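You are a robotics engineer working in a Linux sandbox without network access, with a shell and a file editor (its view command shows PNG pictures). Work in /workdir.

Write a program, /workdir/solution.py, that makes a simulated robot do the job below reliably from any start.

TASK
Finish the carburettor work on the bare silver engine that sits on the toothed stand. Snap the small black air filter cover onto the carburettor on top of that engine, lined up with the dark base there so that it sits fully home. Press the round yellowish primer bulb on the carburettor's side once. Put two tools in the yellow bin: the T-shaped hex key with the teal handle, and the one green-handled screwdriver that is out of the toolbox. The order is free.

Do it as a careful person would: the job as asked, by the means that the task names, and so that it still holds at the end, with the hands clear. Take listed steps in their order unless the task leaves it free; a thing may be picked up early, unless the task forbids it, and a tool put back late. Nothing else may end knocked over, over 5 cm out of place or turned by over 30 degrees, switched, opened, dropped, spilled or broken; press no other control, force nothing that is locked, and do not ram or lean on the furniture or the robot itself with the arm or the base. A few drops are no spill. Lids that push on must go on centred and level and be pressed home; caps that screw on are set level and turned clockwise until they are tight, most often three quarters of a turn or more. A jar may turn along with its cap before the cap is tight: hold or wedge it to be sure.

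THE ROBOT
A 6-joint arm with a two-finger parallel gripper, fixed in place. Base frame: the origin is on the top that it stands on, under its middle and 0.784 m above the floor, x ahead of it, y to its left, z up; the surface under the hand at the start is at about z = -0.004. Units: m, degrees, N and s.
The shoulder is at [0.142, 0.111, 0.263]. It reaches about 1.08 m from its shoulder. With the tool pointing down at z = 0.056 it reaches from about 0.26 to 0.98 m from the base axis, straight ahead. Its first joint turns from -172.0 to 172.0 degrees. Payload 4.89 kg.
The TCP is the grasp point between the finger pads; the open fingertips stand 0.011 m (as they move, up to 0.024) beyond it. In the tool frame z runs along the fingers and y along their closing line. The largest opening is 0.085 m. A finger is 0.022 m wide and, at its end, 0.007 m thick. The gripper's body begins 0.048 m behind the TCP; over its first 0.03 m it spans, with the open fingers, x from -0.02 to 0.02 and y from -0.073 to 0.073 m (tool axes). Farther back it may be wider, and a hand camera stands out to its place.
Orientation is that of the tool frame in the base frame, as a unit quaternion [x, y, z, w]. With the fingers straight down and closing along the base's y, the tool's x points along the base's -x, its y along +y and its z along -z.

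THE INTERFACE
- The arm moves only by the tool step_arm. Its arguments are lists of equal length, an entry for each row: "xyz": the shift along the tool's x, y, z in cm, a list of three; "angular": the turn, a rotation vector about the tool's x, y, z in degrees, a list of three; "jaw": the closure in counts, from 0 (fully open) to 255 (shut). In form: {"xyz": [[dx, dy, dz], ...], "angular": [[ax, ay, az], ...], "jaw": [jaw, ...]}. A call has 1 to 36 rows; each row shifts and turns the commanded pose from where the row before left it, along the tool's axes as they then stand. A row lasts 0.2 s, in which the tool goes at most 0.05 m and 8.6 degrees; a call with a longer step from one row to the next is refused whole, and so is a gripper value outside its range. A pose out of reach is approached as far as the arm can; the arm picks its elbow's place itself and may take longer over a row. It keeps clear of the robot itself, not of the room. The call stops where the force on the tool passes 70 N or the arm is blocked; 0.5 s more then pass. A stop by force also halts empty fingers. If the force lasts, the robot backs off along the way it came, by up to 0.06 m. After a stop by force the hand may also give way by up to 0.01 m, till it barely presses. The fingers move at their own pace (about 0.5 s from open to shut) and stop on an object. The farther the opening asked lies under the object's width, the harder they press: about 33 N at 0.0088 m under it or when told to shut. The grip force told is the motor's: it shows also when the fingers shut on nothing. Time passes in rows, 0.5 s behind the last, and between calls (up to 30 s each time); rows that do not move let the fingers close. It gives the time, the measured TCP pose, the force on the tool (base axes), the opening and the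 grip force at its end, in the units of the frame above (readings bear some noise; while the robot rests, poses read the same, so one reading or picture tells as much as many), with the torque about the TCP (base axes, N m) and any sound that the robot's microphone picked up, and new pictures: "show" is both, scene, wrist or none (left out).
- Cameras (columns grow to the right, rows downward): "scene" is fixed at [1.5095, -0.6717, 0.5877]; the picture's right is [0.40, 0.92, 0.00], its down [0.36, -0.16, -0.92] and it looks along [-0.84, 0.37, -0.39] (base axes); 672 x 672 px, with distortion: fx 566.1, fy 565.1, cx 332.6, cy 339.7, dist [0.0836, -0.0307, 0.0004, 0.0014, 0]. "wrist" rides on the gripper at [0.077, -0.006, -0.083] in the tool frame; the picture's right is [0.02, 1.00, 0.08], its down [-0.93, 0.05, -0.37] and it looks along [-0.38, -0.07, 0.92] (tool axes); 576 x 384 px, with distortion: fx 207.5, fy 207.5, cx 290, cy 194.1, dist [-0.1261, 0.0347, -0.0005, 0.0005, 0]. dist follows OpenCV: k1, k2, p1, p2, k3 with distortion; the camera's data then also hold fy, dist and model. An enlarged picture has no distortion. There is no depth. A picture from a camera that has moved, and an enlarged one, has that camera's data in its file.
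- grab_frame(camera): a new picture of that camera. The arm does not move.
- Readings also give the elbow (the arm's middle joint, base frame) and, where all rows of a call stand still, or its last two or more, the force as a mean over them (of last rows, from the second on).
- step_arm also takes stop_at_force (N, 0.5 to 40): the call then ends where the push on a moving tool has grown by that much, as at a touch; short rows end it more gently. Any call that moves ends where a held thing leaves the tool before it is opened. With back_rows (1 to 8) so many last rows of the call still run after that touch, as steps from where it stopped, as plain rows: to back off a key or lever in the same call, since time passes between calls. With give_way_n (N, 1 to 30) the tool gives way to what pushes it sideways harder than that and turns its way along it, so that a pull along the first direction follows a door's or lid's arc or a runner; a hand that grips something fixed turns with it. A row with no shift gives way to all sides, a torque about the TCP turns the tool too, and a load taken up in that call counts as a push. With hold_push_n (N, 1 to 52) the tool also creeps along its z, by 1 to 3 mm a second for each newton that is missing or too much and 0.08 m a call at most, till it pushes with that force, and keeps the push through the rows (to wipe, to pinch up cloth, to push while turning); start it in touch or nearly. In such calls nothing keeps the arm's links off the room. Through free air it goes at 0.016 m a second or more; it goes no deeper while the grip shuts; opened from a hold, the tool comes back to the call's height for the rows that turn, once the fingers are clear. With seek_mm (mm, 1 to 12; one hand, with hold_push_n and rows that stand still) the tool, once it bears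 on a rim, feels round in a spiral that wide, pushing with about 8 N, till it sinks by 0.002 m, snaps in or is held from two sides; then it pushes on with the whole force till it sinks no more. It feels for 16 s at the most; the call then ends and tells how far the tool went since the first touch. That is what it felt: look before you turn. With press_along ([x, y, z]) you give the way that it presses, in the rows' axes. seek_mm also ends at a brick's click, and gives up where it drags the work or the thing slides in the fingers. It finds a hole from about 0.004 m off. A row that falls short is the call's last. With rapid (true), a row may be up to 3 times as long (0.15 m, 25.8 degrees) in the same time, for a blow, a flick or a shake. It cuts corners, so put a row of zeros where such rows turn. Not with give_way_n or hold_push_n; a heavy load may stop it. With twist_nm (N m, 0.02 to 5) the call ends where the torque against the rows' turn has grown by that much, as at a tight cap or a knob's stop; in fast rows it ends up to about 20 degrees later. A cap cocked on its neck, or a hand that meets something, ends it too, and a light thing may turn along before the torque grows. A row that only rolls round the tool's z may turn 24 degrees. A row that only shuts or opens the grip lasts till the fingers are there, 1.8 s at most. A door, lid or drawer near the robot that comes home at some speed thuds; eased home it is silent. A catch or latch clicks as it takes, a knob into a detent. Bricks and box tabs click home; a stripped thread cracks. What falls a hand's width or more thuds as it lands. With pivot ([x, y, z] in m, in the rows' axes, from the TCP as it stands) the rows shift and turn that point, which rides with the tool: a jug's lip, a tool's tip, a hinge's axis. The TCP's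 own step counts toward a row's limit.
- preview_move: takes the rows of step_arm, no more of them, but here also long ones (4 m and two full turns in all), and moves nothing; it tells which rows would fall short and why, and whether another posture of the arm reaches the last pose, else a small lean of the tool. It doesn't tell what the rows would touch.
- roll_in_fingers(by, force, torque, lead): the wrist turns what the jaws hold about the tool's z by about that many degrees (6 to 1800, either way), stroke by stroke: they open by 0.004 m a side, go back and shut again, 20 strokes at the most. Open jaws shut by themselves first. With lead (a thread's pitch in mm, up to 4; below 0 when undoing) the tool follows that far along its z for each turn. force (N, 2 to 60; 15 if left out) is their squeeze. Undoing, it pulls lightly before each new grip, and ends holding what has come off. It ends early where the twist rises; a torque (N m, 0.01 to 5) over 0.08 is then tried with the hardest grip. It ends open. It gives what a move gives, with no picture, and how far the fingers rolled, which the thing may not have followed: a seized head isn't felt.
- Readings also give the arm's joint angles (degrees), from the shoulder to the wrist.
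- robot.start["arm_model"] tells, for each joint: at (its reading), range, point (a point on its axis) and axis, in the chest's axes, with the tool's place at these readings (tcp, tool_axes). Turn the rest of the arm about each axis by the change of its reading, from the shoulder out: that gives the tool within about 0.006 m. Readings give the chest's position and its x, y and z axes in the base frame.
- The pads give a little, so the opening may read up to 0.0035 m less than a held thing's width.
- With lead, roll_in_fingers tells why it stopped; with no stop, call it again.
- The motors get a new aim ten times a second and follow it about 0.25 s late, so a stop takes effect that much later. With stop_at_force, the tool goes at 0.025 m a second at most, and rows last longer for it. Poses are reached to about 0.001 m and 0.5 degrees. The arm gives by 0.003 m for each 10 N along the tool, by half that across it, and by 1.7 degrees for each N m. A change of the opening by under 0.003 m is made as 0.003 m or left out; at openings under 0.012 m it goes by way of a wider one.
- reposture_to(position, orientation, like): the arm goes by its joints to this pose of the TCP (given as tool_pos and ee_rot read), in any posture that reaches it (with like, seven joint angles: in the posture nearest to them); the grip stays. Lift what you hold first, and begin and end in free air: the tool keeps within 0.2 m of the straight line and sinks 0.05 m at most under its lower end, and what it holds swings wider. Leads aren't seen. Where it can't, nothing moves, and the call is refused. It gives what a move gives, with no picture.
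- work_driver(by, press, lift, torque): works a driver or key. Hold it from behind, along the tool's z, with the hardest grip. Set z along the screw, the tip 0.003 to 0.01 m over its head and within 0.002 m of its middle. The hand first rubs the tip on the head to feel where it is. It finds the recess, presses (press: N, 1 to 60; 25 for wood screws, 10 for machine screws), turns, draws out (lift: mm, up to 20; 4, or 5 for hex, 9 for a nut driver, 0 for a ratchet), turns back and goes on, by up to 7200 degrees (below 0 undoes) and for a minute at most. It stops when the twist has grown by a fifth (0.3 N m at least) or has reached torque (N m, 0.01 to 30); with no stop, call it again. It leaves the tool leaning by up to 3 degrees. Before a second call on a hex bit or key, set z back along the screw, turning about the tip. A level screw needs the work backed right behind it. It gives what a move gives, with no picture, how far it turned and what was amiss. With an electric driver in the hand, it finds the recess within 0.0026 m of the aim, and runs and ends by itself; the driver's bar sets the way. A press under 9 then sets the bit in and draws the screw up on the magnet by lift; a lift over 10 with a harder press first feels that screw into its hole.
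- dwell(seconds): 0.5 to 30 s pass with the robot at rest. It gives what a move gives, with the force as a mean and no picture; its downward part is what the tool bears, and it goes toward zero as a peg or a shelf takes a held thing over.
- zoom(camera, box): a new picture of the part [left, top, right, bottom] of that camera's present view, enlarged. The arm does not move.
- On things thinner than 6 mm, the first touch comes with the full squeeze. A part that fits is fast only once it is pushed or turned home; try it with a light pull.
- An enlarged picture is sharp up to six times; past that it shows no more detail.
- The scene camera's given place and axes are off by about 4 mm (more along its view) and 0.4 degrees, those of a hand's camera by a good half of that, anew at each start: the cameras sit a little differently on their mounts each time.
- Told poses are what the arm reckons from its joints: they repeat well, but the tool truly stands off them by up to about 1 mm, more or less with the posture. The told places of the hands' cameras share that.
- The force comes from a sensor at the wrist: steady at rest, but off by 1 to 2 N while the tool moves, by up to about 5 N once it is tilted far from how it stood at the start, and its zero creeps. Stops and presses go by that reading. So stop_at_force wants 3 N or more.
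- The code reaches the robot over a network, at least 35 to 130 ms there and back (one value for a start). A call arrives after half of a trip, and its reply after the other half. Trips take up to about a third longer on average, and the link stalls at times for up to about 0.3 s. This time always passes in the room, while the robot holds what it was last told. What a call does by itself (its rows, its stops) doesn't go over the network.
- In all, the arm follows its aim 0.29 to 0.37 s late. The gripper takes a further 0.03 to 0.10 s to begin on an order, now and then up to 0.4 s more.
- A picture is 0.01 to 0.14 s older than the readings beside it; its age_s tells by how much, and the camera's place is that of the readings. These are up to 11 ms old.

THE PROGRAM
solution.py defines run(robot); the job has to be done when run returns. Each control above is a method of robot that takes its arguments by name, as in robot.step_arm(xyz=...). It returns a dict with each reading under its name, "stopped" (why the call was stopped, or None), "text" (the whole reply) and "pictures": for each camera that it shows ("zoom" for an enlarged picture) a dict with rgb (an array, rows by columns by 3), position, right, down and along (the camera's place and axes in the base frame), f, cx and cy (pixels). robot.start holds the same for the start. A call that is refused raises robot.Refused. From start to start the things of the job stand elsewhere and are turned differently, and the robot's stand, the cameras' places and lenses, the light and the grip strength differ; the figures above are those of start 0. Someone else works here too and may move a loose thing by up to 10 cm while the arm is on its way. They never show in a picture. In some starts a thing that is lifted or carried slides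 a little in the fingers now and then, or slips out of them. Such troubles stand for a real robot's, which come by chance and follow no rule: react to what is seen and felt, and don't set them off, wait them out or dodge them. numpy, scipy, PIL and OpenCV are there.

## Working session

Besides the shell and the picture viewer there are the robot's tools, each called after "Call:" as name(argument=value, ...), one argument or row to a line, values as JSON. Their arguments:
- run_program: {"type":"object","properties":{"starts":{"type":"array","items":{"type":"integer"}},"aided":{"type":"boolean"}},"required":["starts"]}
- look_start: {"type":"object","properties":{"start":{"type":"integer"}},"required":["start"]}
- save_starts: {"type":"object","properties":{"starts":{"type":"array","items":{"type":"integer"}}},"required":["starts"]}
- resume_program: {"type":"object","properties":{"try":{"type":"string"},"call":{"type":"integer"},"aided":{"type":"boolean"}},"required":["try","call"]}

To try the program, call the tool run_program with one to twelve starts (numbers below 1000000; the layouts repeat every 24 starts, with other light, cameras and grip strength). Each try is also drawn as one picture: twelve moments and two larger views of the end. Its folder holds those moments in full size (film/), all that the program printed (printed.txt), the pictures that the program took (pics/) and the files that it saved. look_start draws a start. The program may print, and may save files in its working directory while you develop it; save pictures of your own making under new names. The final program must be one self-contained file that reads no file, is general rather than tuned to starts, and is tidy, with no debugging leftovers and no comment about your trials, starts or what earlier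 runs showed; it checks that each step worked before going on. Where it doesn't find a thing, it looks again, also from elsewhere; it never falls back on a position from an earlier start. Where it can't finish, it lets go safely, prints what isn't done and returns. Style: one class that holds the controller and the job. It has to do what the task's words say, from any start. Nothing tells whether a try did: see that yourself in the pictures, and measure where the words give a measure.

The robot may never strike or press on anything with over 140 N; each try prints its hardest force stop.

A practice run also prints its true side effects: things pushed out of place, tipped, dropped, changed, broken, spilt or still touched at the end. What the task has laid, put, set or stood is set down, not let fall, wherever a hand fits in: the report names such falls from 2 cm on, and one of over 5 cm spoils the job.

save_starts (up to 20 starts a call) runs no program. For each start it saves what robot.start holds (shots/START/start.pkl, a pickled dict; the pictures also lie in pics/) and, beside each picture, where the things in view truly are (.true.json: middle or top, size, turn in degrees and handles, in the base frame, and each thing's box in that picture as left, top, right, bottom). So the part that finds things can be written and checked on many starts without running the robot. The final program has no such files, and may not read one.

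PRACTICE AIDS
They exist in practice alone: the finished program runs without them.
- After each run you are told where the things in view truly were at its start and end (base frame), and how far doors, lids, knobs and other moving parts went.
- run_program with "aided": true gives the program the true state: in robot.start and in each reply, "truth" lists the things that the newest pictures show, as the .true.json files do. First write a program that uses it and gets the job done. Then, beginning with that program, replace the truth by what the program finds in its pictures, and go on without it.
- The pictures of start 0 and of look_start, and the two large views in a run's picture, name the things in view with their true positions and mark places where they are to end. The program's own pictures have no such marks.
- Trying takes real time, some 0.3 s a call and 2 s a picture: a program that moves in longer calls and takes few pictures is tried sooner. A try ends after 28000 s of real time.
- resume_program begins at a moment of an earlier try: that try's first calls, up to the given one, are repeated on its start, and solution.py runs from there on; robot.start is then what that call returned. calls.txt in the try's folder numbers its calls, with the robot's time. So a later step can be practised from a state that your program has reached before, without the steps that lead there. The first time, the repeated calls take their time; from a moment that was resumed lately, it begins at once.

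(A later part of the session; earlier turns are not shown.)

```bash
cd /workdir && sed -n 900,1290p solution.py
```

```text
        if last is not None:
            yield last
        views = self.views[self.news.get(kind.name, 0):]
        if kind is BASE:
            heights = self.room[:, 2] - self.table
            tall, tops = self.room[heights > 0.2], self.room[(heights > 0.26) & (heights < 0.33)]
            for top in tops[np.argsort(-cKDTree(tall).query_ball_point(tops, 0.09, return_length=True))]:
                yield np.median(tops[apart(tops, top) < 0.08], axis=0)
        elif kind is COVER:
            around = np.r_[(self.poses.get(BASE.name, self.pos) if last is None else last)[:2], self.table]
            steep = [view for view in views if view.axes[2, 2] < -0.6]
            for reach, count in ((0.3, 1), (0.7, 2), (0.7, 8)) if steep else ():
                yield from filter(self.on_bare_bench, search_edges(steep, kind.plan, around, reach, 0.0025)[:count])
                yield from self.blind_spots(steep, around)[:count]
        else:
            seen = [(misfit, spot) for view in views for misfit, spot in patches(view, kind, self.table)
                    if apart(spot, self.shoulder) < 1.35]
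            merits = [sum(1 - misfit for misfit, other in seen if apart(other, spot) < 0.4 * kind.patch[0]) - own
                      - (0 if last is None else 5 * apart(spot, last)) for own, spot in seen]
            spots = [seen[index][1] for index in np.argsort(merits)[::-1]]
            yield from spots if kind is BIN else filter(self.on_bare_bench, spots)

    def blind_spots(self, views, around):
        """Places on the bench round a spot that none of the views shows well, the farthest first."""
        spots = around + 0.2 * about_z(np.radians(range(0, 360, 45)))[..., 0]
        blind = self.gap(spots[:, None] + 0.1 * UP, 0.02) > 0
        for view in views:
            framed = sample(view.open, project(view, spots)[None], cv2.INTER_NEAREST)[0] > 0
            clear = self.gap(np.linspace(spots, view.pos, 20, axis=1)[:, 4:], 0.02) > 0
            blind &= ~(framed & clear & (apart(spots, view.pos) < 0.25) & (view.pos[2] < self.table + 0.5))
        return sorted(spots[blind], key=lambda spot: -apart(spot, self.shoulder))

    def locate(self, kind, spot, reach):
        """A thing's pose near a spot from one close-up, or None if it is not there."""
        if kind is BASE:
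            return self.locate_base(spot, reach)
        view = self.close_up(spot, reach + (0.045 if kind is COVER else 0.07))
        guesses = [spot] if kind.name in self.known and reach < 0.05 else []
        guesses += search_edges([view], kind.plan if kind is COVER else kind.marks, spot[:3], reach, 0.0014)[:3]
        if kind is COVER and spot[2] > self.table + 0.1:  # on the engine it may lie askew, and other edges crowd in
            fits = [fit_lying(view, COVER, guess, [1.2, 0.6]) for guess in guesses]
            pose, merit = max(fits, key=lambda fit: fit[1], default=(None, 0))
            self.upturned = False
            return pose if merit > 0.6 else None
        for guess in guesses:
            if kind is COVER:
                pose, merit = fit_lying(view, COVER, guess, [1.2, 0.6])
                upturned, rim = fit_lying(view, UPTURNED_COVER, guess, [2.5, 1.2, 0.6])
                self.upturned = rim > max(merit + 0.11, 1.1)
                if self.upturned or merit > 0.78:
                    return upturned if self.upturned else pose
            else:
                pose, merit = fit_lying(view, kind, guess, [2.5, 1.4, 0.7])
                handle = sample(view.rgb, project(view, placed(kind.handle * MM, pose))[None])
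                colour = GREEN_OR_TEAL if self.over_bin(pose) else kind.colour
                if merit > 0.6 and coloured(handle, colour).mean() > 0.35:
                    return pose
        return None

    def locate_base(self, spot, reach):
        """The pose of the carburettor's bare base near a spot, height included, or None."""
        view = self.close_up(spot, 0.05 + reach / 2)
        for guess in search_edges([view], BASE.marks, spot[:3], reach, 0.001)[:1]:
            pose, merit = fit_base(view, guess)
            if merit > 0.85:
                self.base_view = view
                return pose
        return None

    def locate_bin(self, views, spot):
        """The bin's pose from views that show it whole, or None; its size is measured the first time."""
        for _, guess in sorted(patches(views[0], BIN, self.table), key=lambda patch: apart(patch[1], spot))[:1]:
            new = self.bin_size is None
            size, give = (BIN.size, 0.05) if new else (self.bin_size, 0.002)
            pose, size, merit = fit_bin(views, self.scans[-1], guess, size, give)
            if merit > 0.85:
                self.bin_size = size if new else self.bin_size
                return pose
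        return None

    def find(self, kind):
        """Look for a thing until a close look confirms it."""
        tried = []
        distance, height = (0.43, 0.04) if kind is BIN else (0.24, 0) if kind is BASE else (0.3, 0)
        reach = 0.06 if kind is BASE else 0.24 if kind is BIN else 0.085
        around = heading(self.poses[kind.name][:3] - self.shoulder) if kind.name in self.poses else self.bearing
        for count in range(14):
            if count == 1 and kind.name in self.known:  # it may have been moved, so the older pictures are of no use
                self.news[kind.name], self.stations = len(self.views) - 1, list(STATIONS)
            if count % 3 == 2:
                self.views.append(make_view(self.robot.grab_frame(camera="scene")["pictures"]["scene"]))
                self.survey(around, 1.7)
            for spot in self.sightings(kind):
                if sum(apart(spot, old) < reach / 2 for old in tried) <= count // 5:
                    break
            else:
                self.survey(around, 1.7)
                continue
            tried.append(spot)
            if self.look_at(spot[:3] + height * UP, distance, None if count < 5 else 2.0 * count):
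                pair = self.scan()
                pose = self.locate_bin(pair, spot) if kind is BIN else self.locate(kind, spot, reach)
                if pose is not None and (kind in (BIN, BASE) or self.on_bare_bench(pose)):
                    self.note(kind, pose)
                    return pose
        raise LookupError(f"the {kind.name} is nowhere to be seen")

    def calibrate(self):
        """Find how the hand's camera really sits from the carburettor's base, seen from several sides."""
        pose = self.find(BASE)
        corners = block((-0.03, 0.03), (-0.03, 0.03), [0])
        shots = [(self.base_view, project(self.base_view, placed(corners, pose)))]
        for twist in (-1.8, 0, 1.8):
            if self.look_at(pose, 0.15, heading(self.shoulder - pose[:3]) + twist):
                seen = self.locate(BASE, pose, 0.02)
                if seen is not None:
                    shots.append((self.base_view, project(self.base_view, placed(corners, seen))))

        def misses(v):
            off = [(project(remounted(view, v[4:]), placed(corners, v[:4])) - pixels)
                   * np.linalg.norm(view.pos - pose[:3]) / view.f for view, pixels in shots]
            return np.r_[np.ravel(off) / 0.0003, v[4:] / [0.002, 0.002, 0.003, 0.004, 0.004, 0.004]]

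        best = least_squares(misses, np.r_[pose, self.mount], loss="soft_l1", f_scale=2, x_scale=MM).x
        self.mount = best[4:]
        self.note(BASE, best[:4])

    def feel_bench(self):
        """Touch the bench at a free spot: that gives its height, and how far along the hand the camera sits."""
        spots, rough = self.open_spots()
        spots, rot = spots[:, :3], hand_axes(spots[:, 3] + np.pi)
        for kind in (KEY, DRIVER):
            rough += 0.03 / (0.01 + apart(spots, next(self.sightings(kind), self.shoulder)))
        for best in self.rank(spots + 0.025 * UP, rot, 3 * rough, self.body(0.085), 0.15 * UP, 0.04, 0.02)[0]:
            seen = self.poses[BASE.name][2] - BASE.height
            self.travel(spots[best] + 0.1 * UP, rot[best])
            self.opening = 0
            self.slide(spots[best] * FLAT + (seen + tip_reach(0) + 0.012) * UP, settle=3)
            if self.press_on(-UP, 3, 0.024, 2 * MM):
                self.table = self.true_pos[2] - tip_reach(0)
                self.mount[:3] += (seen - self.table) * self.eye_axes[2]
                self.note(BASE, self.poses[BASE.name] + (self.table - seen) * np.r_[UP, 0])
            self.slide(self.pos + 0.1 * UP, step=0.04, settle=0)
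    # ------------------------------------------------------------ handling

    def holds(self, kind, pose, count, goal=None):
        """Ways to grip a thing at a pose that also reach a goal, the best first.

        A hold's pos and rot are the thing's frame in that of the tool.
        """
        goal = pose if goal is None else goal
        if kind is BIN:
            x, y, z = self.bin_size / MM * [0.5, 0.5, 1] - [3, 3, 0]
            grips = [(side * x, share * y, 90, 4, 0.6 * abs(share), z - 26)
                     for side, share in block((-1, 1), np.linspace(-0.7, 0.7, 5))]
            grips += [(share * x, -y, 0, 4, 0.3, 0.56 * z - 25) for share in (-0.4, 0, 0.4)]
            balls = np.c_[BIN.walls[::7] * self.bin_size / BIN.size, np.full(len(BIN.walls[::7]), 8)]
        else:
            grips, balls = [(*grip, 1 if kind is COVER else 2) for grip in kind.grips], kind.balls
        flip, pitch, roll = np.radians(block((0, 180), range(-60, 61, 6), range(-kind.cant, kind.cant + 1, 8))).T
        slant = abs(np.sin(roll))
        self.map_obstacles(without=None if kind is BIN else kind)
        found = []
        for x, y, way, width, cost, height in grips:
            width, rot = width * MM, hand_axes(np.radians(way) + flip, pitch, roll)
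            opening = width + (0.03 if kind is BIN else 0.014 if kind is COVER else 0.018)
            pad = block(np.linspace(-11, 11, 9), [0], np.linspace(-20, 0, 9)) * MM + tip_reach(width) * UP
            pad = pad @ rot.swapaxes(1, 2)
            touching = pad[..., 2:] < pad[..., 2:].min(1, keepdims=True) + 0.01
            pos = [x * MM, y * MM, 0] - (pad * touching).sum(1) / touching.sum(1)
            pos[:, 2] = height * MM - pad[..., 2].min(1) + slant * (width + SNUG) / 2
            rise = np.outer(slant * (opening - width - SNUG) / 2, UP)
            body = self.hand_balls(opening)
            bulky = body[body[:, 3] > 0.0075]
            aloft = ((pos + rise)[:, 2:] + rot[:, 2] @ bulky[:, :3].T - bulky[:, 3]).min(1) > 0.005
            arrives = self.in_range(self.joints(placed(pos, goal) + HOVER * UP, about_z(goal[3]) @ rot))
            fit = np.flatnonzero(aloft & arrives)
            costs = cost + 1.2 * abs(pitch) + 3 * abs(roll)
            best, totals = self.rank(placed(pos + rise, pose)[fit], about_z(pose[3]) @ rot[fit], costs[fit], body,
                                     HOVER * UP, least=-0.002, count=count)
            for i, total in zip(fit[best], totals):
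                fork = 0.003 + 0.023 * slant[i] if kind is BIN and slant[i] else 0  # shut fingers would tip the bin
                found.append(SimpleNamespace(kind=kind, pos=-pos[i] @ rot[i], rot=rot[i].T, balls=balls * MM,
                                             width=width, opening=opening, closing=fork, rise=rise[i], cost=total))
        self.map_obstacles(without=kind)
        return sorted(found, key=lambda hold: hold.cost)[:count]

    def touches(self, kind, pose, count, point):
        """Like holds, but with only the edge of the shut fingertips at a point of the thing's frame (mm)."""
        yaw, pitch = np.radians(block(range(0, 360, 10), range(6, 61, 6))).T
        rot = hand_axes(yaw, pitch)
        pos = np.multiply(point, MM) - rot @ [-0.011, 0, tip_reach(0)]
        self.map_obstacles(without=kind)
        best = self.rank(placed(pos, pose), about_z(pose[3]) @ rot, pitch, self.hand_balls(0), HOVER * UP, count=count)
        return [SimpleNamespace(kind=kind, pos=-pos[i] @ rot[i], rot=rot[i].T, balls=kind.balls * MM, opening=0,
                                cost=total) for i, total in zip(*best)]

    @staticmethod
    def hand_for(hold, pose):
        """The tool's position and axes that bring a held thing to a pose."""
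        rot = about_z(pose[..., 3]) @ hold.rot.T
        return pose[..., :3] - rot @ hold.pos, rot

    def last_look(self, kind):
        """Make sure that a thing has not been moved. Light may fool this look, so a place found twice stands."""
        pose = self.poses[kind.name]
        seen = self.check_bin() if kind is BIN else self.locate(kind, pose, 0.02)
        if seen is not None and apart(seen, pose) < 0.01 and np.cos(seen[3] - pose[3]) > 0.98:
            self.note(kind, seen)
        elif apart(pose, self.doubted) > 0.005:
            self.doubted = pose
            self.find(kind)
            raise RuntimeError(f"the {kind.name} seems to have been moved")
        return self.poses[kind.name]

    def take(self, hold):
        """Grip a thing, after a last look from just over it."""
        kind = hold.kind
        pose = self.poses[kind.name]
        pos, rot = self.hand_for(hold, pose)
        self.map_obstacles()
        if self.clearance(self.joints(pos + HOVER * UP, rot)[None], self.body())[0] < 0.005:
            self.set_jaw(hold.opening)
        self.travel(pos + HOVER * UP, rot)
        seen = self.last_look(kind)
        pos, rot = self.hand_for(hold, seen)
        self.opening = hold.opening
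        self.slide(pos + HOVER * UP, rot, settle=2)
        if self.slide(pos + hold.rise, step=0.005, stop_at_force=6) and self.true_pos[2] > pos[2] + 0.005:
            self.barred.append(self.joints(pos, rot))
            raise RuntimeError(f"the fingers met something over the {kind.name}")
        self.set_jaw(hold.width + SNUG + hold.closing)
        self.trim(pos, rot)
        self.set_jaw(hold.closing)
        self.rest()
        if not max(0.3 * hold.width, hold.width - 0.008) < self.width < hold.width + hold.closing + 0.01:
            self.set_jaw(hold.opening)
            raise RuntimeError(f"the fingers missed the {kind.name}")
        self.held, hold.gripped = hold, self.width
        if seen[2] < self.table + 0.1:
            self.sources[kind.name] = seen
        self.map_obstacles()

    def lift(self, height):
        """Rise by up to so much, as far as the arm reaches."""
        heights = np.linspace(0.005, height, 12)
        reached = self.joints(self.pos + heights[:, None] * UP, np.stack([self.rot] * len(heights)))[:, 2] > 0.2
        self.slide(self.pos + heights[reached].max(initial=0.005) * UP, settle=0)

    def put_down(self, pos, slack=0.012):
        """Lower the held thing to about pos until it is borne, and open the fingers."""
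        hold = self.held
        if not self.slide(pos + 0.006 * UP, step=0.005, settle=2, stop_at_force=7) or self.true_pos[2] < pos[2] + slack:
            self.press_on(-UP, 5, self.true_pos[2] - pos[2] + 0.008)
        if self.true_pos[2] > pos[2] + slack:
            raise RuntimeError(f"the {hold.kind.name} met something on its way down")
        resting = pos if self.true_pos[2] < pos[2] + 0.012 else self.true_pos
        self.release((resting + self.rot @ hold.pos)[2])

    def release(self, height):
        """Open the fingers round a thing that has come to rest at a height."""
        hold, self.held = self.held, None
        pos, rot = self.true_pos + self.true_rot @ hold.pos, self.true_rot @ hold.rot
        self.note(hold.kind, np.r_[pos[:2], height, heading(rot[:, 0])])
        self.slide(self.pos * FLAT + (self.true_pos[2] + 0.5 * MM) * UP, settle=0)
        self.set_jaw(hold.opening if hold.kind is BIN else self.width + RELEASE)

    def berth(self, hold):
        """The best tool pose for setting a held tool on the bin's floor, as position, axes and cost; or None."""
        yaw, tip, roll = block(np.radians(range(0, 360, 10)), (0, -0.12, 0.12, -0.24, 0.24), (0, -0.15, 0.15)).T
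        rot = about_z(yaw) @ turn(np.c_[roll, tip, 0 * tip]) @ hold.rot.T
        balls = self.body(hold.width + RELEASE, hold)
        centres, radii = balls[:, :3] @ rot.swapaxes(1, 2), balls[:, 3:]
        height = BIN.floor - (centres - radii)[..., 2].min(1)
        fall = height + rot[:, 2] @ (hold.pos + hold.rot @ np.r_[hold.kind.grips[0][:2], 8] * MM) - 0.008 - BIN.floor
        under = (centres - radii)[..., 2:] + height[:, None, None] - 0.012
        inner = self.bin_size[:2] / 2 - 0.008
        low = np.where(under < self.bin_size[2] * np.array([1, 0.56]), radii - centres[..., :2], -1).max(1) - inner
        high = inner - np.where(under < self.bin_size[2], radii + centres[..., :2], -1).max(1)
        play = (high - low) / 2
        fitting = np.flatnonzero((fall < 0.015) & (play > 0).all(1))
        x, y, index = block(np.linspace(-1, 1, 5), np.linspace(-1, 1, 7), fitting).T
        index, pose = index.astype(int), self.poses[BIN.name]
        pos = placed(np.c_[(low + play)[index] + np.c_[x, y] * np.maximum(play[index] - 0.006, 0), height[index]], pose)
        cramped = np.maximum(1 - play.min(1) / 0.008, 0)
        cost = (60 * fall + abs(roll) + abs(tip) + cramped)[index] + 0.1 * (x ** 2 + y ** 2)
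        rot = about_z(pose[3]) @ rot[index]
        for best, total in zip(*self.rank(pos, rot, cost, balls, (self.bin_size[2] + 0.02) * UP, 0.01, -0.002)):
            return pos[best], rot[best], total
        return None

    def check_bin(self):
        """The bin's pose if its outline is still where it was, else None."""
        view, pose = self.picture(), self.poses[BIN.name]

        def place(points):
            return placed(points * self.bin_size / BIN.size, pose)

        outline = project(view, place(visible_edges(BIN, view, place).mean(1)))
        off = ndimage.map_coordinates(yellow_depth(view, pose), outline.T[::-1], order=1)
        return pose if np.sum(abs(off) < 0.009) >= 0.6 * len(off) else None

    def shifts(self, holds, goals, cost):
        """For each hold that allows it, the best way to slide a thing to one of some poses, with its cost."""
        for hold in holds:
            start = self.hand_for(hold, self.poses[hold.kind.name])[0]
            pos, rot = self.hand_for(hold, goals)
            reached = np.flatnonzero(self.in_range(self.joints(pos + HOVER * UP, rot)))
            pos, rot, balls = pos[reached], rot[reached], self.body(hold.opening, hold)
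            for best, total in zip(*self.rank(pos, rot, cost[reached], balls, start - pos, 0.015, -0.002)):
                yield total + hold.cost, hold, pos[best], rot[best]

    def plan_shift(self, kind, holds, goals, cost):
        """The cheapest way to slide a thing to one of some poses: a hold, and the tool's pose at the end."""
        for speck in (12, 25, 50):
            self.map_obstacles(kind, speck)
            if plans := list(islice(self.shifts(holds, goals, cost), 6)):
                return min(plans, key=lambda plan: plan[0])[1:]
        self.map_obstacles()
        raise RuntimeError(f"no way to slide the {kind.name}")

    def handy_places(self, kind):
        """Poses for a thing on free bench nearby where an upright hand can work over it, with their costs."""
        pose = self.poses[kind.name]
        length, way = block(np.arange(0.04, 0.35, 0.02), np.radians(range(0, 360, 10))).T
        moves = length[:, None] * about_z(way)[..., 0]
        covered = moves[:, None, :2] + self.known[kind.name][::9, :2]
        self.map_obstacles(without=kind)
        span = 0.05 if kind is BIN else 0.025
        pos = moves[:, None] + placed(block((-span, span), (-span, span), (0.05, 0.18)), pose)
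        rot = hand_axes(heading(self.shoulder - pos).ravel()).reshape(*pos.shape, 3)
        free = np.minimum(self.clearance(self.joints(pos, rot), self.hand_balls(0.03)).min(1), 0.03)
        cost = 4 * length - 15 * free
        for name in set(self.known) - {kind.name, *self.in_bin()}:
            cost += 8 * np.maximum(0.09 - cKDTree(self.known[name][:, :2]).query(covered)[0].min(1), 0)
        good = (free > 0) & self.on_bench(covered, self.known[kind.name]).all(1)
        return (pose + np.c_[moves, 0 * way])[good], cost[good]

    def move_bin(self, goals, cost, goal=None):
        """Take the bin by a wall and slide it to the cheapest of some poses."""
        pose = self.poses[BIN.name]
        hold, pos, rot = self.plan_shift(BIN, self.holds(BIN, pose, 60, goal), goals, cost)
        if abs(unit(pos - self.hand_for(hold, pose)[0]) @ rot[:, 1]) < 0.7:  # a loose fork would run along the wall
            hold.closing = max(hold.closing - 0.003, 0)
        self.take(hold)
        if self.bin_home is None:
            self.bin_home = pose
        self.slide(self.pos + 0.002 * UP, settle=0)
        self.slide(pos + 0.002 * UP, rot, step=0.012)
        self.slide(self.pos - 0.002 * UP)
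        self.release(self.table)
        self.lift(HOVER)

    def drag(self, start, rot, move):
        """Draw a small thing along with the fingertips on its top, for as long as they stay on it."""
        self.travel(start + HOVER * UP, rot)
        stopped = self.slide(start + 0.005 * UP, step=0.005, settle=2, stop_at_force=6)
        if not stopped and self.press_on(-UP, 4, 0.032, MM):
            for piece in np.diff(along_line([start, start + move], 0.03), axis=0):
                if self.slide(self.pos + piece, step=0.008, settle=2) or not self.press_on(-UP, 3, 0.003, MM):
                    break

    def hook(self, kind, move):
        """Pull a small thing part of a way, from as far behind it as the fingers get. Tells whether they got there."""
        pose = self.poses[kind.name]
        way, move = unit(move) @ about_z(pose[3]), unit(move) * (min(np.linalg.norm(move), 0.08) + 0.025)
        rear = np.max((kind.top - kind.balls[:, :3]) @ way + kind.balls[:, 3])
        for beyond, height in ((30, 4), (12, 8), (-4, 14)):
            holds = self.touches(kind, pose, 30, kind.top * FLAT - (rear + beyond) * way + height * UP)
            for _, _, end, rot in self.shifts(holds, pose + np.r_[move, 0][None], np.zeros(1)):
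                start = end - move
                self.travel(start + HOVER * UP, rot)
                if not self.slide(start + 0.026 * UP, step=0.005, settle=2, stop_at_force=6):
                    self.press_on(-UP, 2, 0.025, 2 * MM)
                    self.slide(self.pos + move, step=0.005, stop_at_force=12)
                return True
        return False

    def draw_nearer(self, kind):
        """Slide a small thing to where it is easier to take."""
        pose = self.poses[kind.name]
        hold, end, rot = self.plan_shift(kind, self.touches(kind, pose, 30, kind.top), *self.handy_places(kind))
        start = self.hand_for(hold, pose)[0]
        self.set_jaw(0)
        if not (kind is COVER and self.hook(kind, end - start)):  # the cover's top is smooth
            self.drag(start, rot, end - start)
        self.lose(kind.name)
        self.lift(HOVER)

    # ------------------------------------------------------------ the job
```

```bash
cd /workdir && sed -n 1290,1600p solution.py
```

```text
    def get_bearings(self):
        """Map the bench round the engine, and find the carburettor and the bench's height."""
        while self.survey(self.bearing, 0.8):
            self.table += np.median([height for height in self.ground(self.pos, 0.4) if abs(height) < 0.03] or [0])
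        self.bearing = heading(next(self.sightings(BASE), self.pos) - self.shoulder)
        while self.survey(self.bearing, 0.6):
            pass
        self.calibrate()
        self.feel_bench()

    def best_hold(self, kind, pose, goal, limit=np.inf):
        """The cheapest hold for a thing at a pose and for its goal together; None if all cost over the limit."""
        best = None
        for hold in self.holds(kind, pose, 150):
            if hold.cost < limit - 0.1 and (end := goal(hold)) and hold.cost + end[2] < limit:
                best, limit = hold, hold.cost + end[2]
        self.map_obstacles()
        return best

    def pick_up(self, kind, goal):
        """Take a thing with a hold that suits its goal; what lies too awkwardly for that is drawn nearer first."""
        for _ in range(5):
            if self.held:
                break
            pose = self.find(kind)
            if kind is COVER and self.upturned:
                self.turn_cover_over()
            elif hold := self.best_hold(kind, pose, goal):
                self.take(hold)
                self.lift(HOVER)
                if kind is COVER and self.width < hold.gripped - MM:
                    self.let_go()  # it has slid, and its low sides leave little to hold
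            else:
                self.draw_nearer(kind)
        end = self.held and goal(self.held)
        if not end:
            raise RuntimeError(f"no way to bring the {kind.name} to its place")
        return end[:2]

    def fetch_bin(self, kind):
        """Draw the bin nearer if the hand cannot get down into it with a tool, however handy that lies."""
        if BIN.name not in self.known:
            self.find(BIN)
        handy = np.r_[self.shoulder + [0.5, 0, 0.15], np.pi / 2]
        limit = 1.5 if self.bin_home is None and not self.in_bin() else 4
        if not self.held and not self.best_hold(kind, handy, self.berth, limit):
            for other in (KEY, DRIVER, COVER):
                if other.name not in self.known:
                    self.find(other)
            self.find(BIN)
            self.move_bin(*self.handy_places(BIN))
            self.find(BIN)

    def stow(self, kind):
        """Set a tool down in the bin."""
        self.fetch_bin(kind)
        pos, rot = self.pick_up(kind, self.berth)
        self.travel(pos + (self.bin_size[2] + 0.02) * UP, rot)
        before = self.last_look(BIN)
        self.put_down(pos)
        self.lift(self.bin_size[2] + 0.02)
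        moved = apart(self.find(BIN), before) > 0.015
        if (seen := self.locate(kind, self.poses[kind.name], 0.03)) is not None:
            self.note(kind, seen)
        elif moved:
            self.find(kind)
        if not self.over_bin(self.poses[kind.name]):
            raise RuntimeError(f"the {kind.name} does not lie in the bin")

    def bin_astray(self):
        """Look whether the bin is away from where it stood."""
        pose = self.find(BIN)
        return apart(pose, self.bin_home) > 0.03 or np.cos(pose[3] - self.bin_home[3]) < 0.95

    def put_bin_back(self):
        """If the bin was drawn nearer, slide it back."""
        if self.bin_home is not None and self.bin_astray():
            goals = self.bin_home + block((-0.012, 0, 0.012), (-0.012, 0, 0.012), [0], [0])
            self.move_bin(goals, 20 * apart(goals, self.bin_home), self.bin_home)
            if self.bin_astray():
                raise RuntimeError("the bin is not back in its place")
        self.bin_home = None

    def press_bulb(self):
        """Push the bulb in once with the side of the shut fingers."""
        base = self.poses[BASE.name]
        inward = -about_z(base[3])[:, 0]
        flip, lean = block((0, np.pi), np.radians(range(-40, 41, 4))).T
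        rot = about_z(base[3]) @ hand_axes(flip, 0, lean)
        pos = placed(BULB_TIP, base) - 0.011 * inward - 0.016 * rot[..., 2]
        cost = abs(lean) + 0.02 * abs(self.joints(pos, rot)[:, 5] - self.joints(self.pos, self.rot)[5])
        cost += np.maximum(0.5 - self.joints(pos, rot)[:, 2], 0)
        for best in self.rank(pos - 0.008 * inward, rot, cost, self.body(0), 0.05 * UP)[0]:
            pos, rot = pos[best], rot[best]
            self.set_jaw(0)
            self.travel(pos - 0.008 * inward + 0.05 * UP, rot)
            if self.slide(pos - 0.008 * inward, step=0.005, settle=3, stop_at_force=5):
                raise RuntimeError("the fingers met something beside the bulb")
            self.free_force, self.clicked = self.force, False
            self.slide(pos + (BULB_STROKE + 3.5 * MM) * inward, step=MM, settle=3)
            for _ in range(3):
                if not self.clicked:
                    self.slide(self.pos + MM * inward, settle=3)
            push = (self.free_force - self.force) @ inward
            self.slide(pos - 0.008 * inward, step=0.004, settle=0)
            self.lift(0.05)
            if self.clicked or push > 3:
                return
        self.find(BASE)
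        raise RuntimeError("the fingers did not get to the bulb")

    def seating(self, hold):
        """The tool pose that sets the held cover on its base, as position, axes and cost; or None."""
        pos, rot = self.hand_for(hold, self.poses[BASE.name] + SEAT)
        cost = np.maximum(0.5 - self.joints(pos, rot)[2:3], 0)
        for total in self.rank(pos[None] + 0.015 * UP, rot[None], cost, self.hand_balls(hold.opening), 0.025 * UP)[1]:
            return pos, rot, total
        return None

    def push_home(self, most, lowest):
        """Push the cover down past its catch, with at most so much force and no farther than a height of the tool."""
        while (self.force - self.free_force)[2] < min(most, 18 if self.snapped else most) and self.true_pos[2] > lowest:
            if self.slide(self.pos - 2.5 * MM * UP, settle=2):
                break

    def turn_cover_over(self):
        """Bring the upturned cover to open bench and roll it over its wide end there, a quarter turn at a time."""
        spots, rough = self.open_spots()
        first, last = (hand_axes(np.pi / 2, pitch) for pitch in np.radians([55, -35]))
        for lean in (first, hand_axes(np.pi / 2), last):
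            rot = about_z(spots[:, 3]) @ lean
            q = self.joints(spots[:, :3] + 0.01 * UP - 0.018 * rot[..., 2], rot)
            rough -= 20 * self.clearance(q, self.hand_balls(0.075))
        place = spots[np.argmin(rough + apart(spots, self.poses[COVER.name]))]
        holds = self.holds(COVER, self.poses[COVER.name], 1, place)
        if not holds:
            self.draw_nearer(COVER)
            return
        self.take(holds[0])
        self.sources[COVER.name] = place
        self.lift(HOVER)
        self.let_go()
        pose = self.find(COVER)

        def tips_at(height, lean):
            """The tool's pose with the middle of the fingertips at a height."""
            return placed([0, 0.008, height] - tip_reach(0.06) * lean[:, 2], pose), about_z(pose[3]) @ lean

        self.travel(*tips_at(HOVER, first))
        for before, after in ((0.016, 0.032), (0.032, 0.009)):
            if self.slide(*tips_at(before, first), step=0.005, settle=2, stop_at_force=8):
                raise RuntimeError("the fingers met something over the cover")
            self.set_jaw(0)
            self.slide(*tips_at(0.05, first), settle=0)
            self.slide(*tips_at(0.05, last), settle=2)
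            self.slide(*tips_at(after, last), step=0.003, settle=2, stop_at_force=4)
            self.set_jaw(0.075)
        self.lift(HOVER)

    def cover_on_base(self):
        """Whether the cover has been left on top of the engine, snapped on or not."""
        return not self.held and COVER.name in self.known and self.poses[COVER.name][2] > self.table + 0.1

    def view_seat(self):
        """Take a close look at the base, or at the cover if that lies on it."""
        base, covered = self.poses[BASE.name], self.cover_on_base()
        self.look_at(base, 0.2 if covered else 0.15)
        if not covered and (seen := self.locate(BASE, base, 0.02)) is not None:
            self.note(BASE, seen)
        elif not self.held and (seen := self.locate(COVER, base + SEAT, 0.03)) is not None:
            self.note(COVER, seen)
        else:
            self.find(COVER if covered else BASE)

    def press_cover(self):
        """Press on the top of the cover with the shut fingertips."""
        pose = self.poses[COVER.name]
        for hold in self.touches(COVER, pose, 1, COVER.top):
            pos, rot = self.hand_for(hold, pose)
            self.map_obstacles()
            self.set_jaw(0)
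            self.travel(pos + 0.03 * UP, rot)
            self.slide(pos + 0.005 * UP, step=0.005, settle=2, stop_at_force=6)
            self.push_home(48, pos[2] - 0.012)
            self.lift(HOVER)

    def lift_cover(self):
        """If the cover lies on its base, take it just clear of that."""
        if self.cover_on_base():
            hold = self.best_hold(COVER, self.poses[COVER.name], self.seating)
            if not hold:
                raise RuntimeError("no way to grip the cover on its base")
            self.take(hold)
            self.lift(0.008)

    def set_cover(self):
        """Set the cover on its base with as firm a push as the grip bears, and let go of it."""
        self.lift_cover()
        pos, rot = self.pick_up(COVER, self.seating)
        if apart(self.pos, pos) > 0.025 or self.rot[:, 0] @ rot[:, 0] < 0.95:
            self.travel(pos + 0.03 * UP, rot)
        self.trim(pos + 0.008 * UP, rot)
        self.push_home(min(27, 0.7 * self.reply["gripper_force"]), pos[2] - 0.005)
        if not self.snapped and (self.force - self.free_force)[2] < 2:
            raise RuntimeError("the base is not under the cover")
        self.release(self.poses[BASE.name][2])
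        self.lift(HOVER)

    def fit_cover(self):
        """Snap the cover on. Off centre it only rests on the base's rim, without a sound, and is gripped anew."""
        pressed = False
        for _ in range(5):
            if self.snapped:
                return
            self.view_seat()
            off = self.poses[COVER.name] - self.poses[BASE.name] - SEAT if self.cover_on_base() else np.ones(4)
            pressed = not pressed and np.hypot(*off[:2]) < 0.003 and np.cos(off[3]) > np.cos(0.06)
            if pressed:
                self.press_cover()
            else:
                self.set_cover()
        if not self.snapped:
            self.view_seat()
            self.lift_cover()
            self.let_go()
            raise RuntimeError("the cover has not snapped on")

    def let_go(self):
        """Set a held thing back where it lay on the bench; if the way there is barred, on what is under it."""
        if hold := self.held:
            source = self.sources[hold.kind.name]
            pos, rot = self.hand_for(hold, source)
            if back := self.route(pos + HOVER * UP, rot) is not None:
                self.travel(pos + HOVER * UP, rot)
            self.put_down(self.pos * FLAT + pos * UP, slack=np.inf)
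            if back:
                self.note(hold.kind, source)
            self.lift(HOVER)

    def back_off(self):
        """Bring the hand clear of what is near it."""
        self.lift(0.03)
        if self.pos[2] < self.table + 0.4:
            self.slide(self.retreat(self.pos, self.rot))

    def attempt(self, step):
        """Do a step, with new tries after a mishap. Tells whether it got done."""
        for count in range(6):
            try:
                if count:
                    self.back_off()
                if count == 3:
                    self.let_go()
                step()
                return True
            except (RuntimeError, ValueError, cv2.error, self.robot.Refused) as mishap:
                print(f"Trying again: {mishap}.")
            except LookupError as missing:
                print(f"Giving up for now: {missing}.")
                break
        if step != self.let_go:
            self.attempt(self.let_go)
        return False

    def run(self):
        """Do all steps, and those that failed again after the others."""
        steps = {"pressing the primer bulb": self.press_bulb,
                 "putting the hex key into the bin": lambda: self.stow(KEY),
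                 "putting the screwdriver into the bin": lambda: self.stow(DRIVER),
                 "putting the bin back": self.put_bin_back,
                 "snapping the air filter cover on": self.fit_cover}
        for _ in range(4 if self.attempt(self.get_bearings) else 0):
            steps["putting the bin back"] = self.put_bin_back  # any round may draw it nearer
            steps = {name: step for name, step in steps.items() if not self.attempt(step)}
        self.attempt(self.back_off)
        for name in steps:
            print(f"Not done: {name}.")


def run(robot):
    CarburettorJob(robot).run()
```

```bash
cd /workdir && head -3 src/e_handle.py && tail -2 src/d_cam.py && echo >> src/d_cam.py && ./fin.sh && grep -n -B2 -A1 -e "- handling" solution.py; python -m pyflakes solution.py 2>&1 | head; cp solution.py /tmp/final_051.py
```

```text
    # ------------------------------------------------------------ handling

    def holds(self, kind, pose, count, goal=None):
            log("table", seen, self.table)
            self.slide(self.pos + 0.1 * UP, step=0.04, settle=0)
1572 solution.py
1042-            self.slide(self.pos + 0.1 * UP, step=0.04, settle=0)
1043-
1044:    # ------------------------------------------------------------ handling
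1045-
python3.13: No module named pyflakes
```

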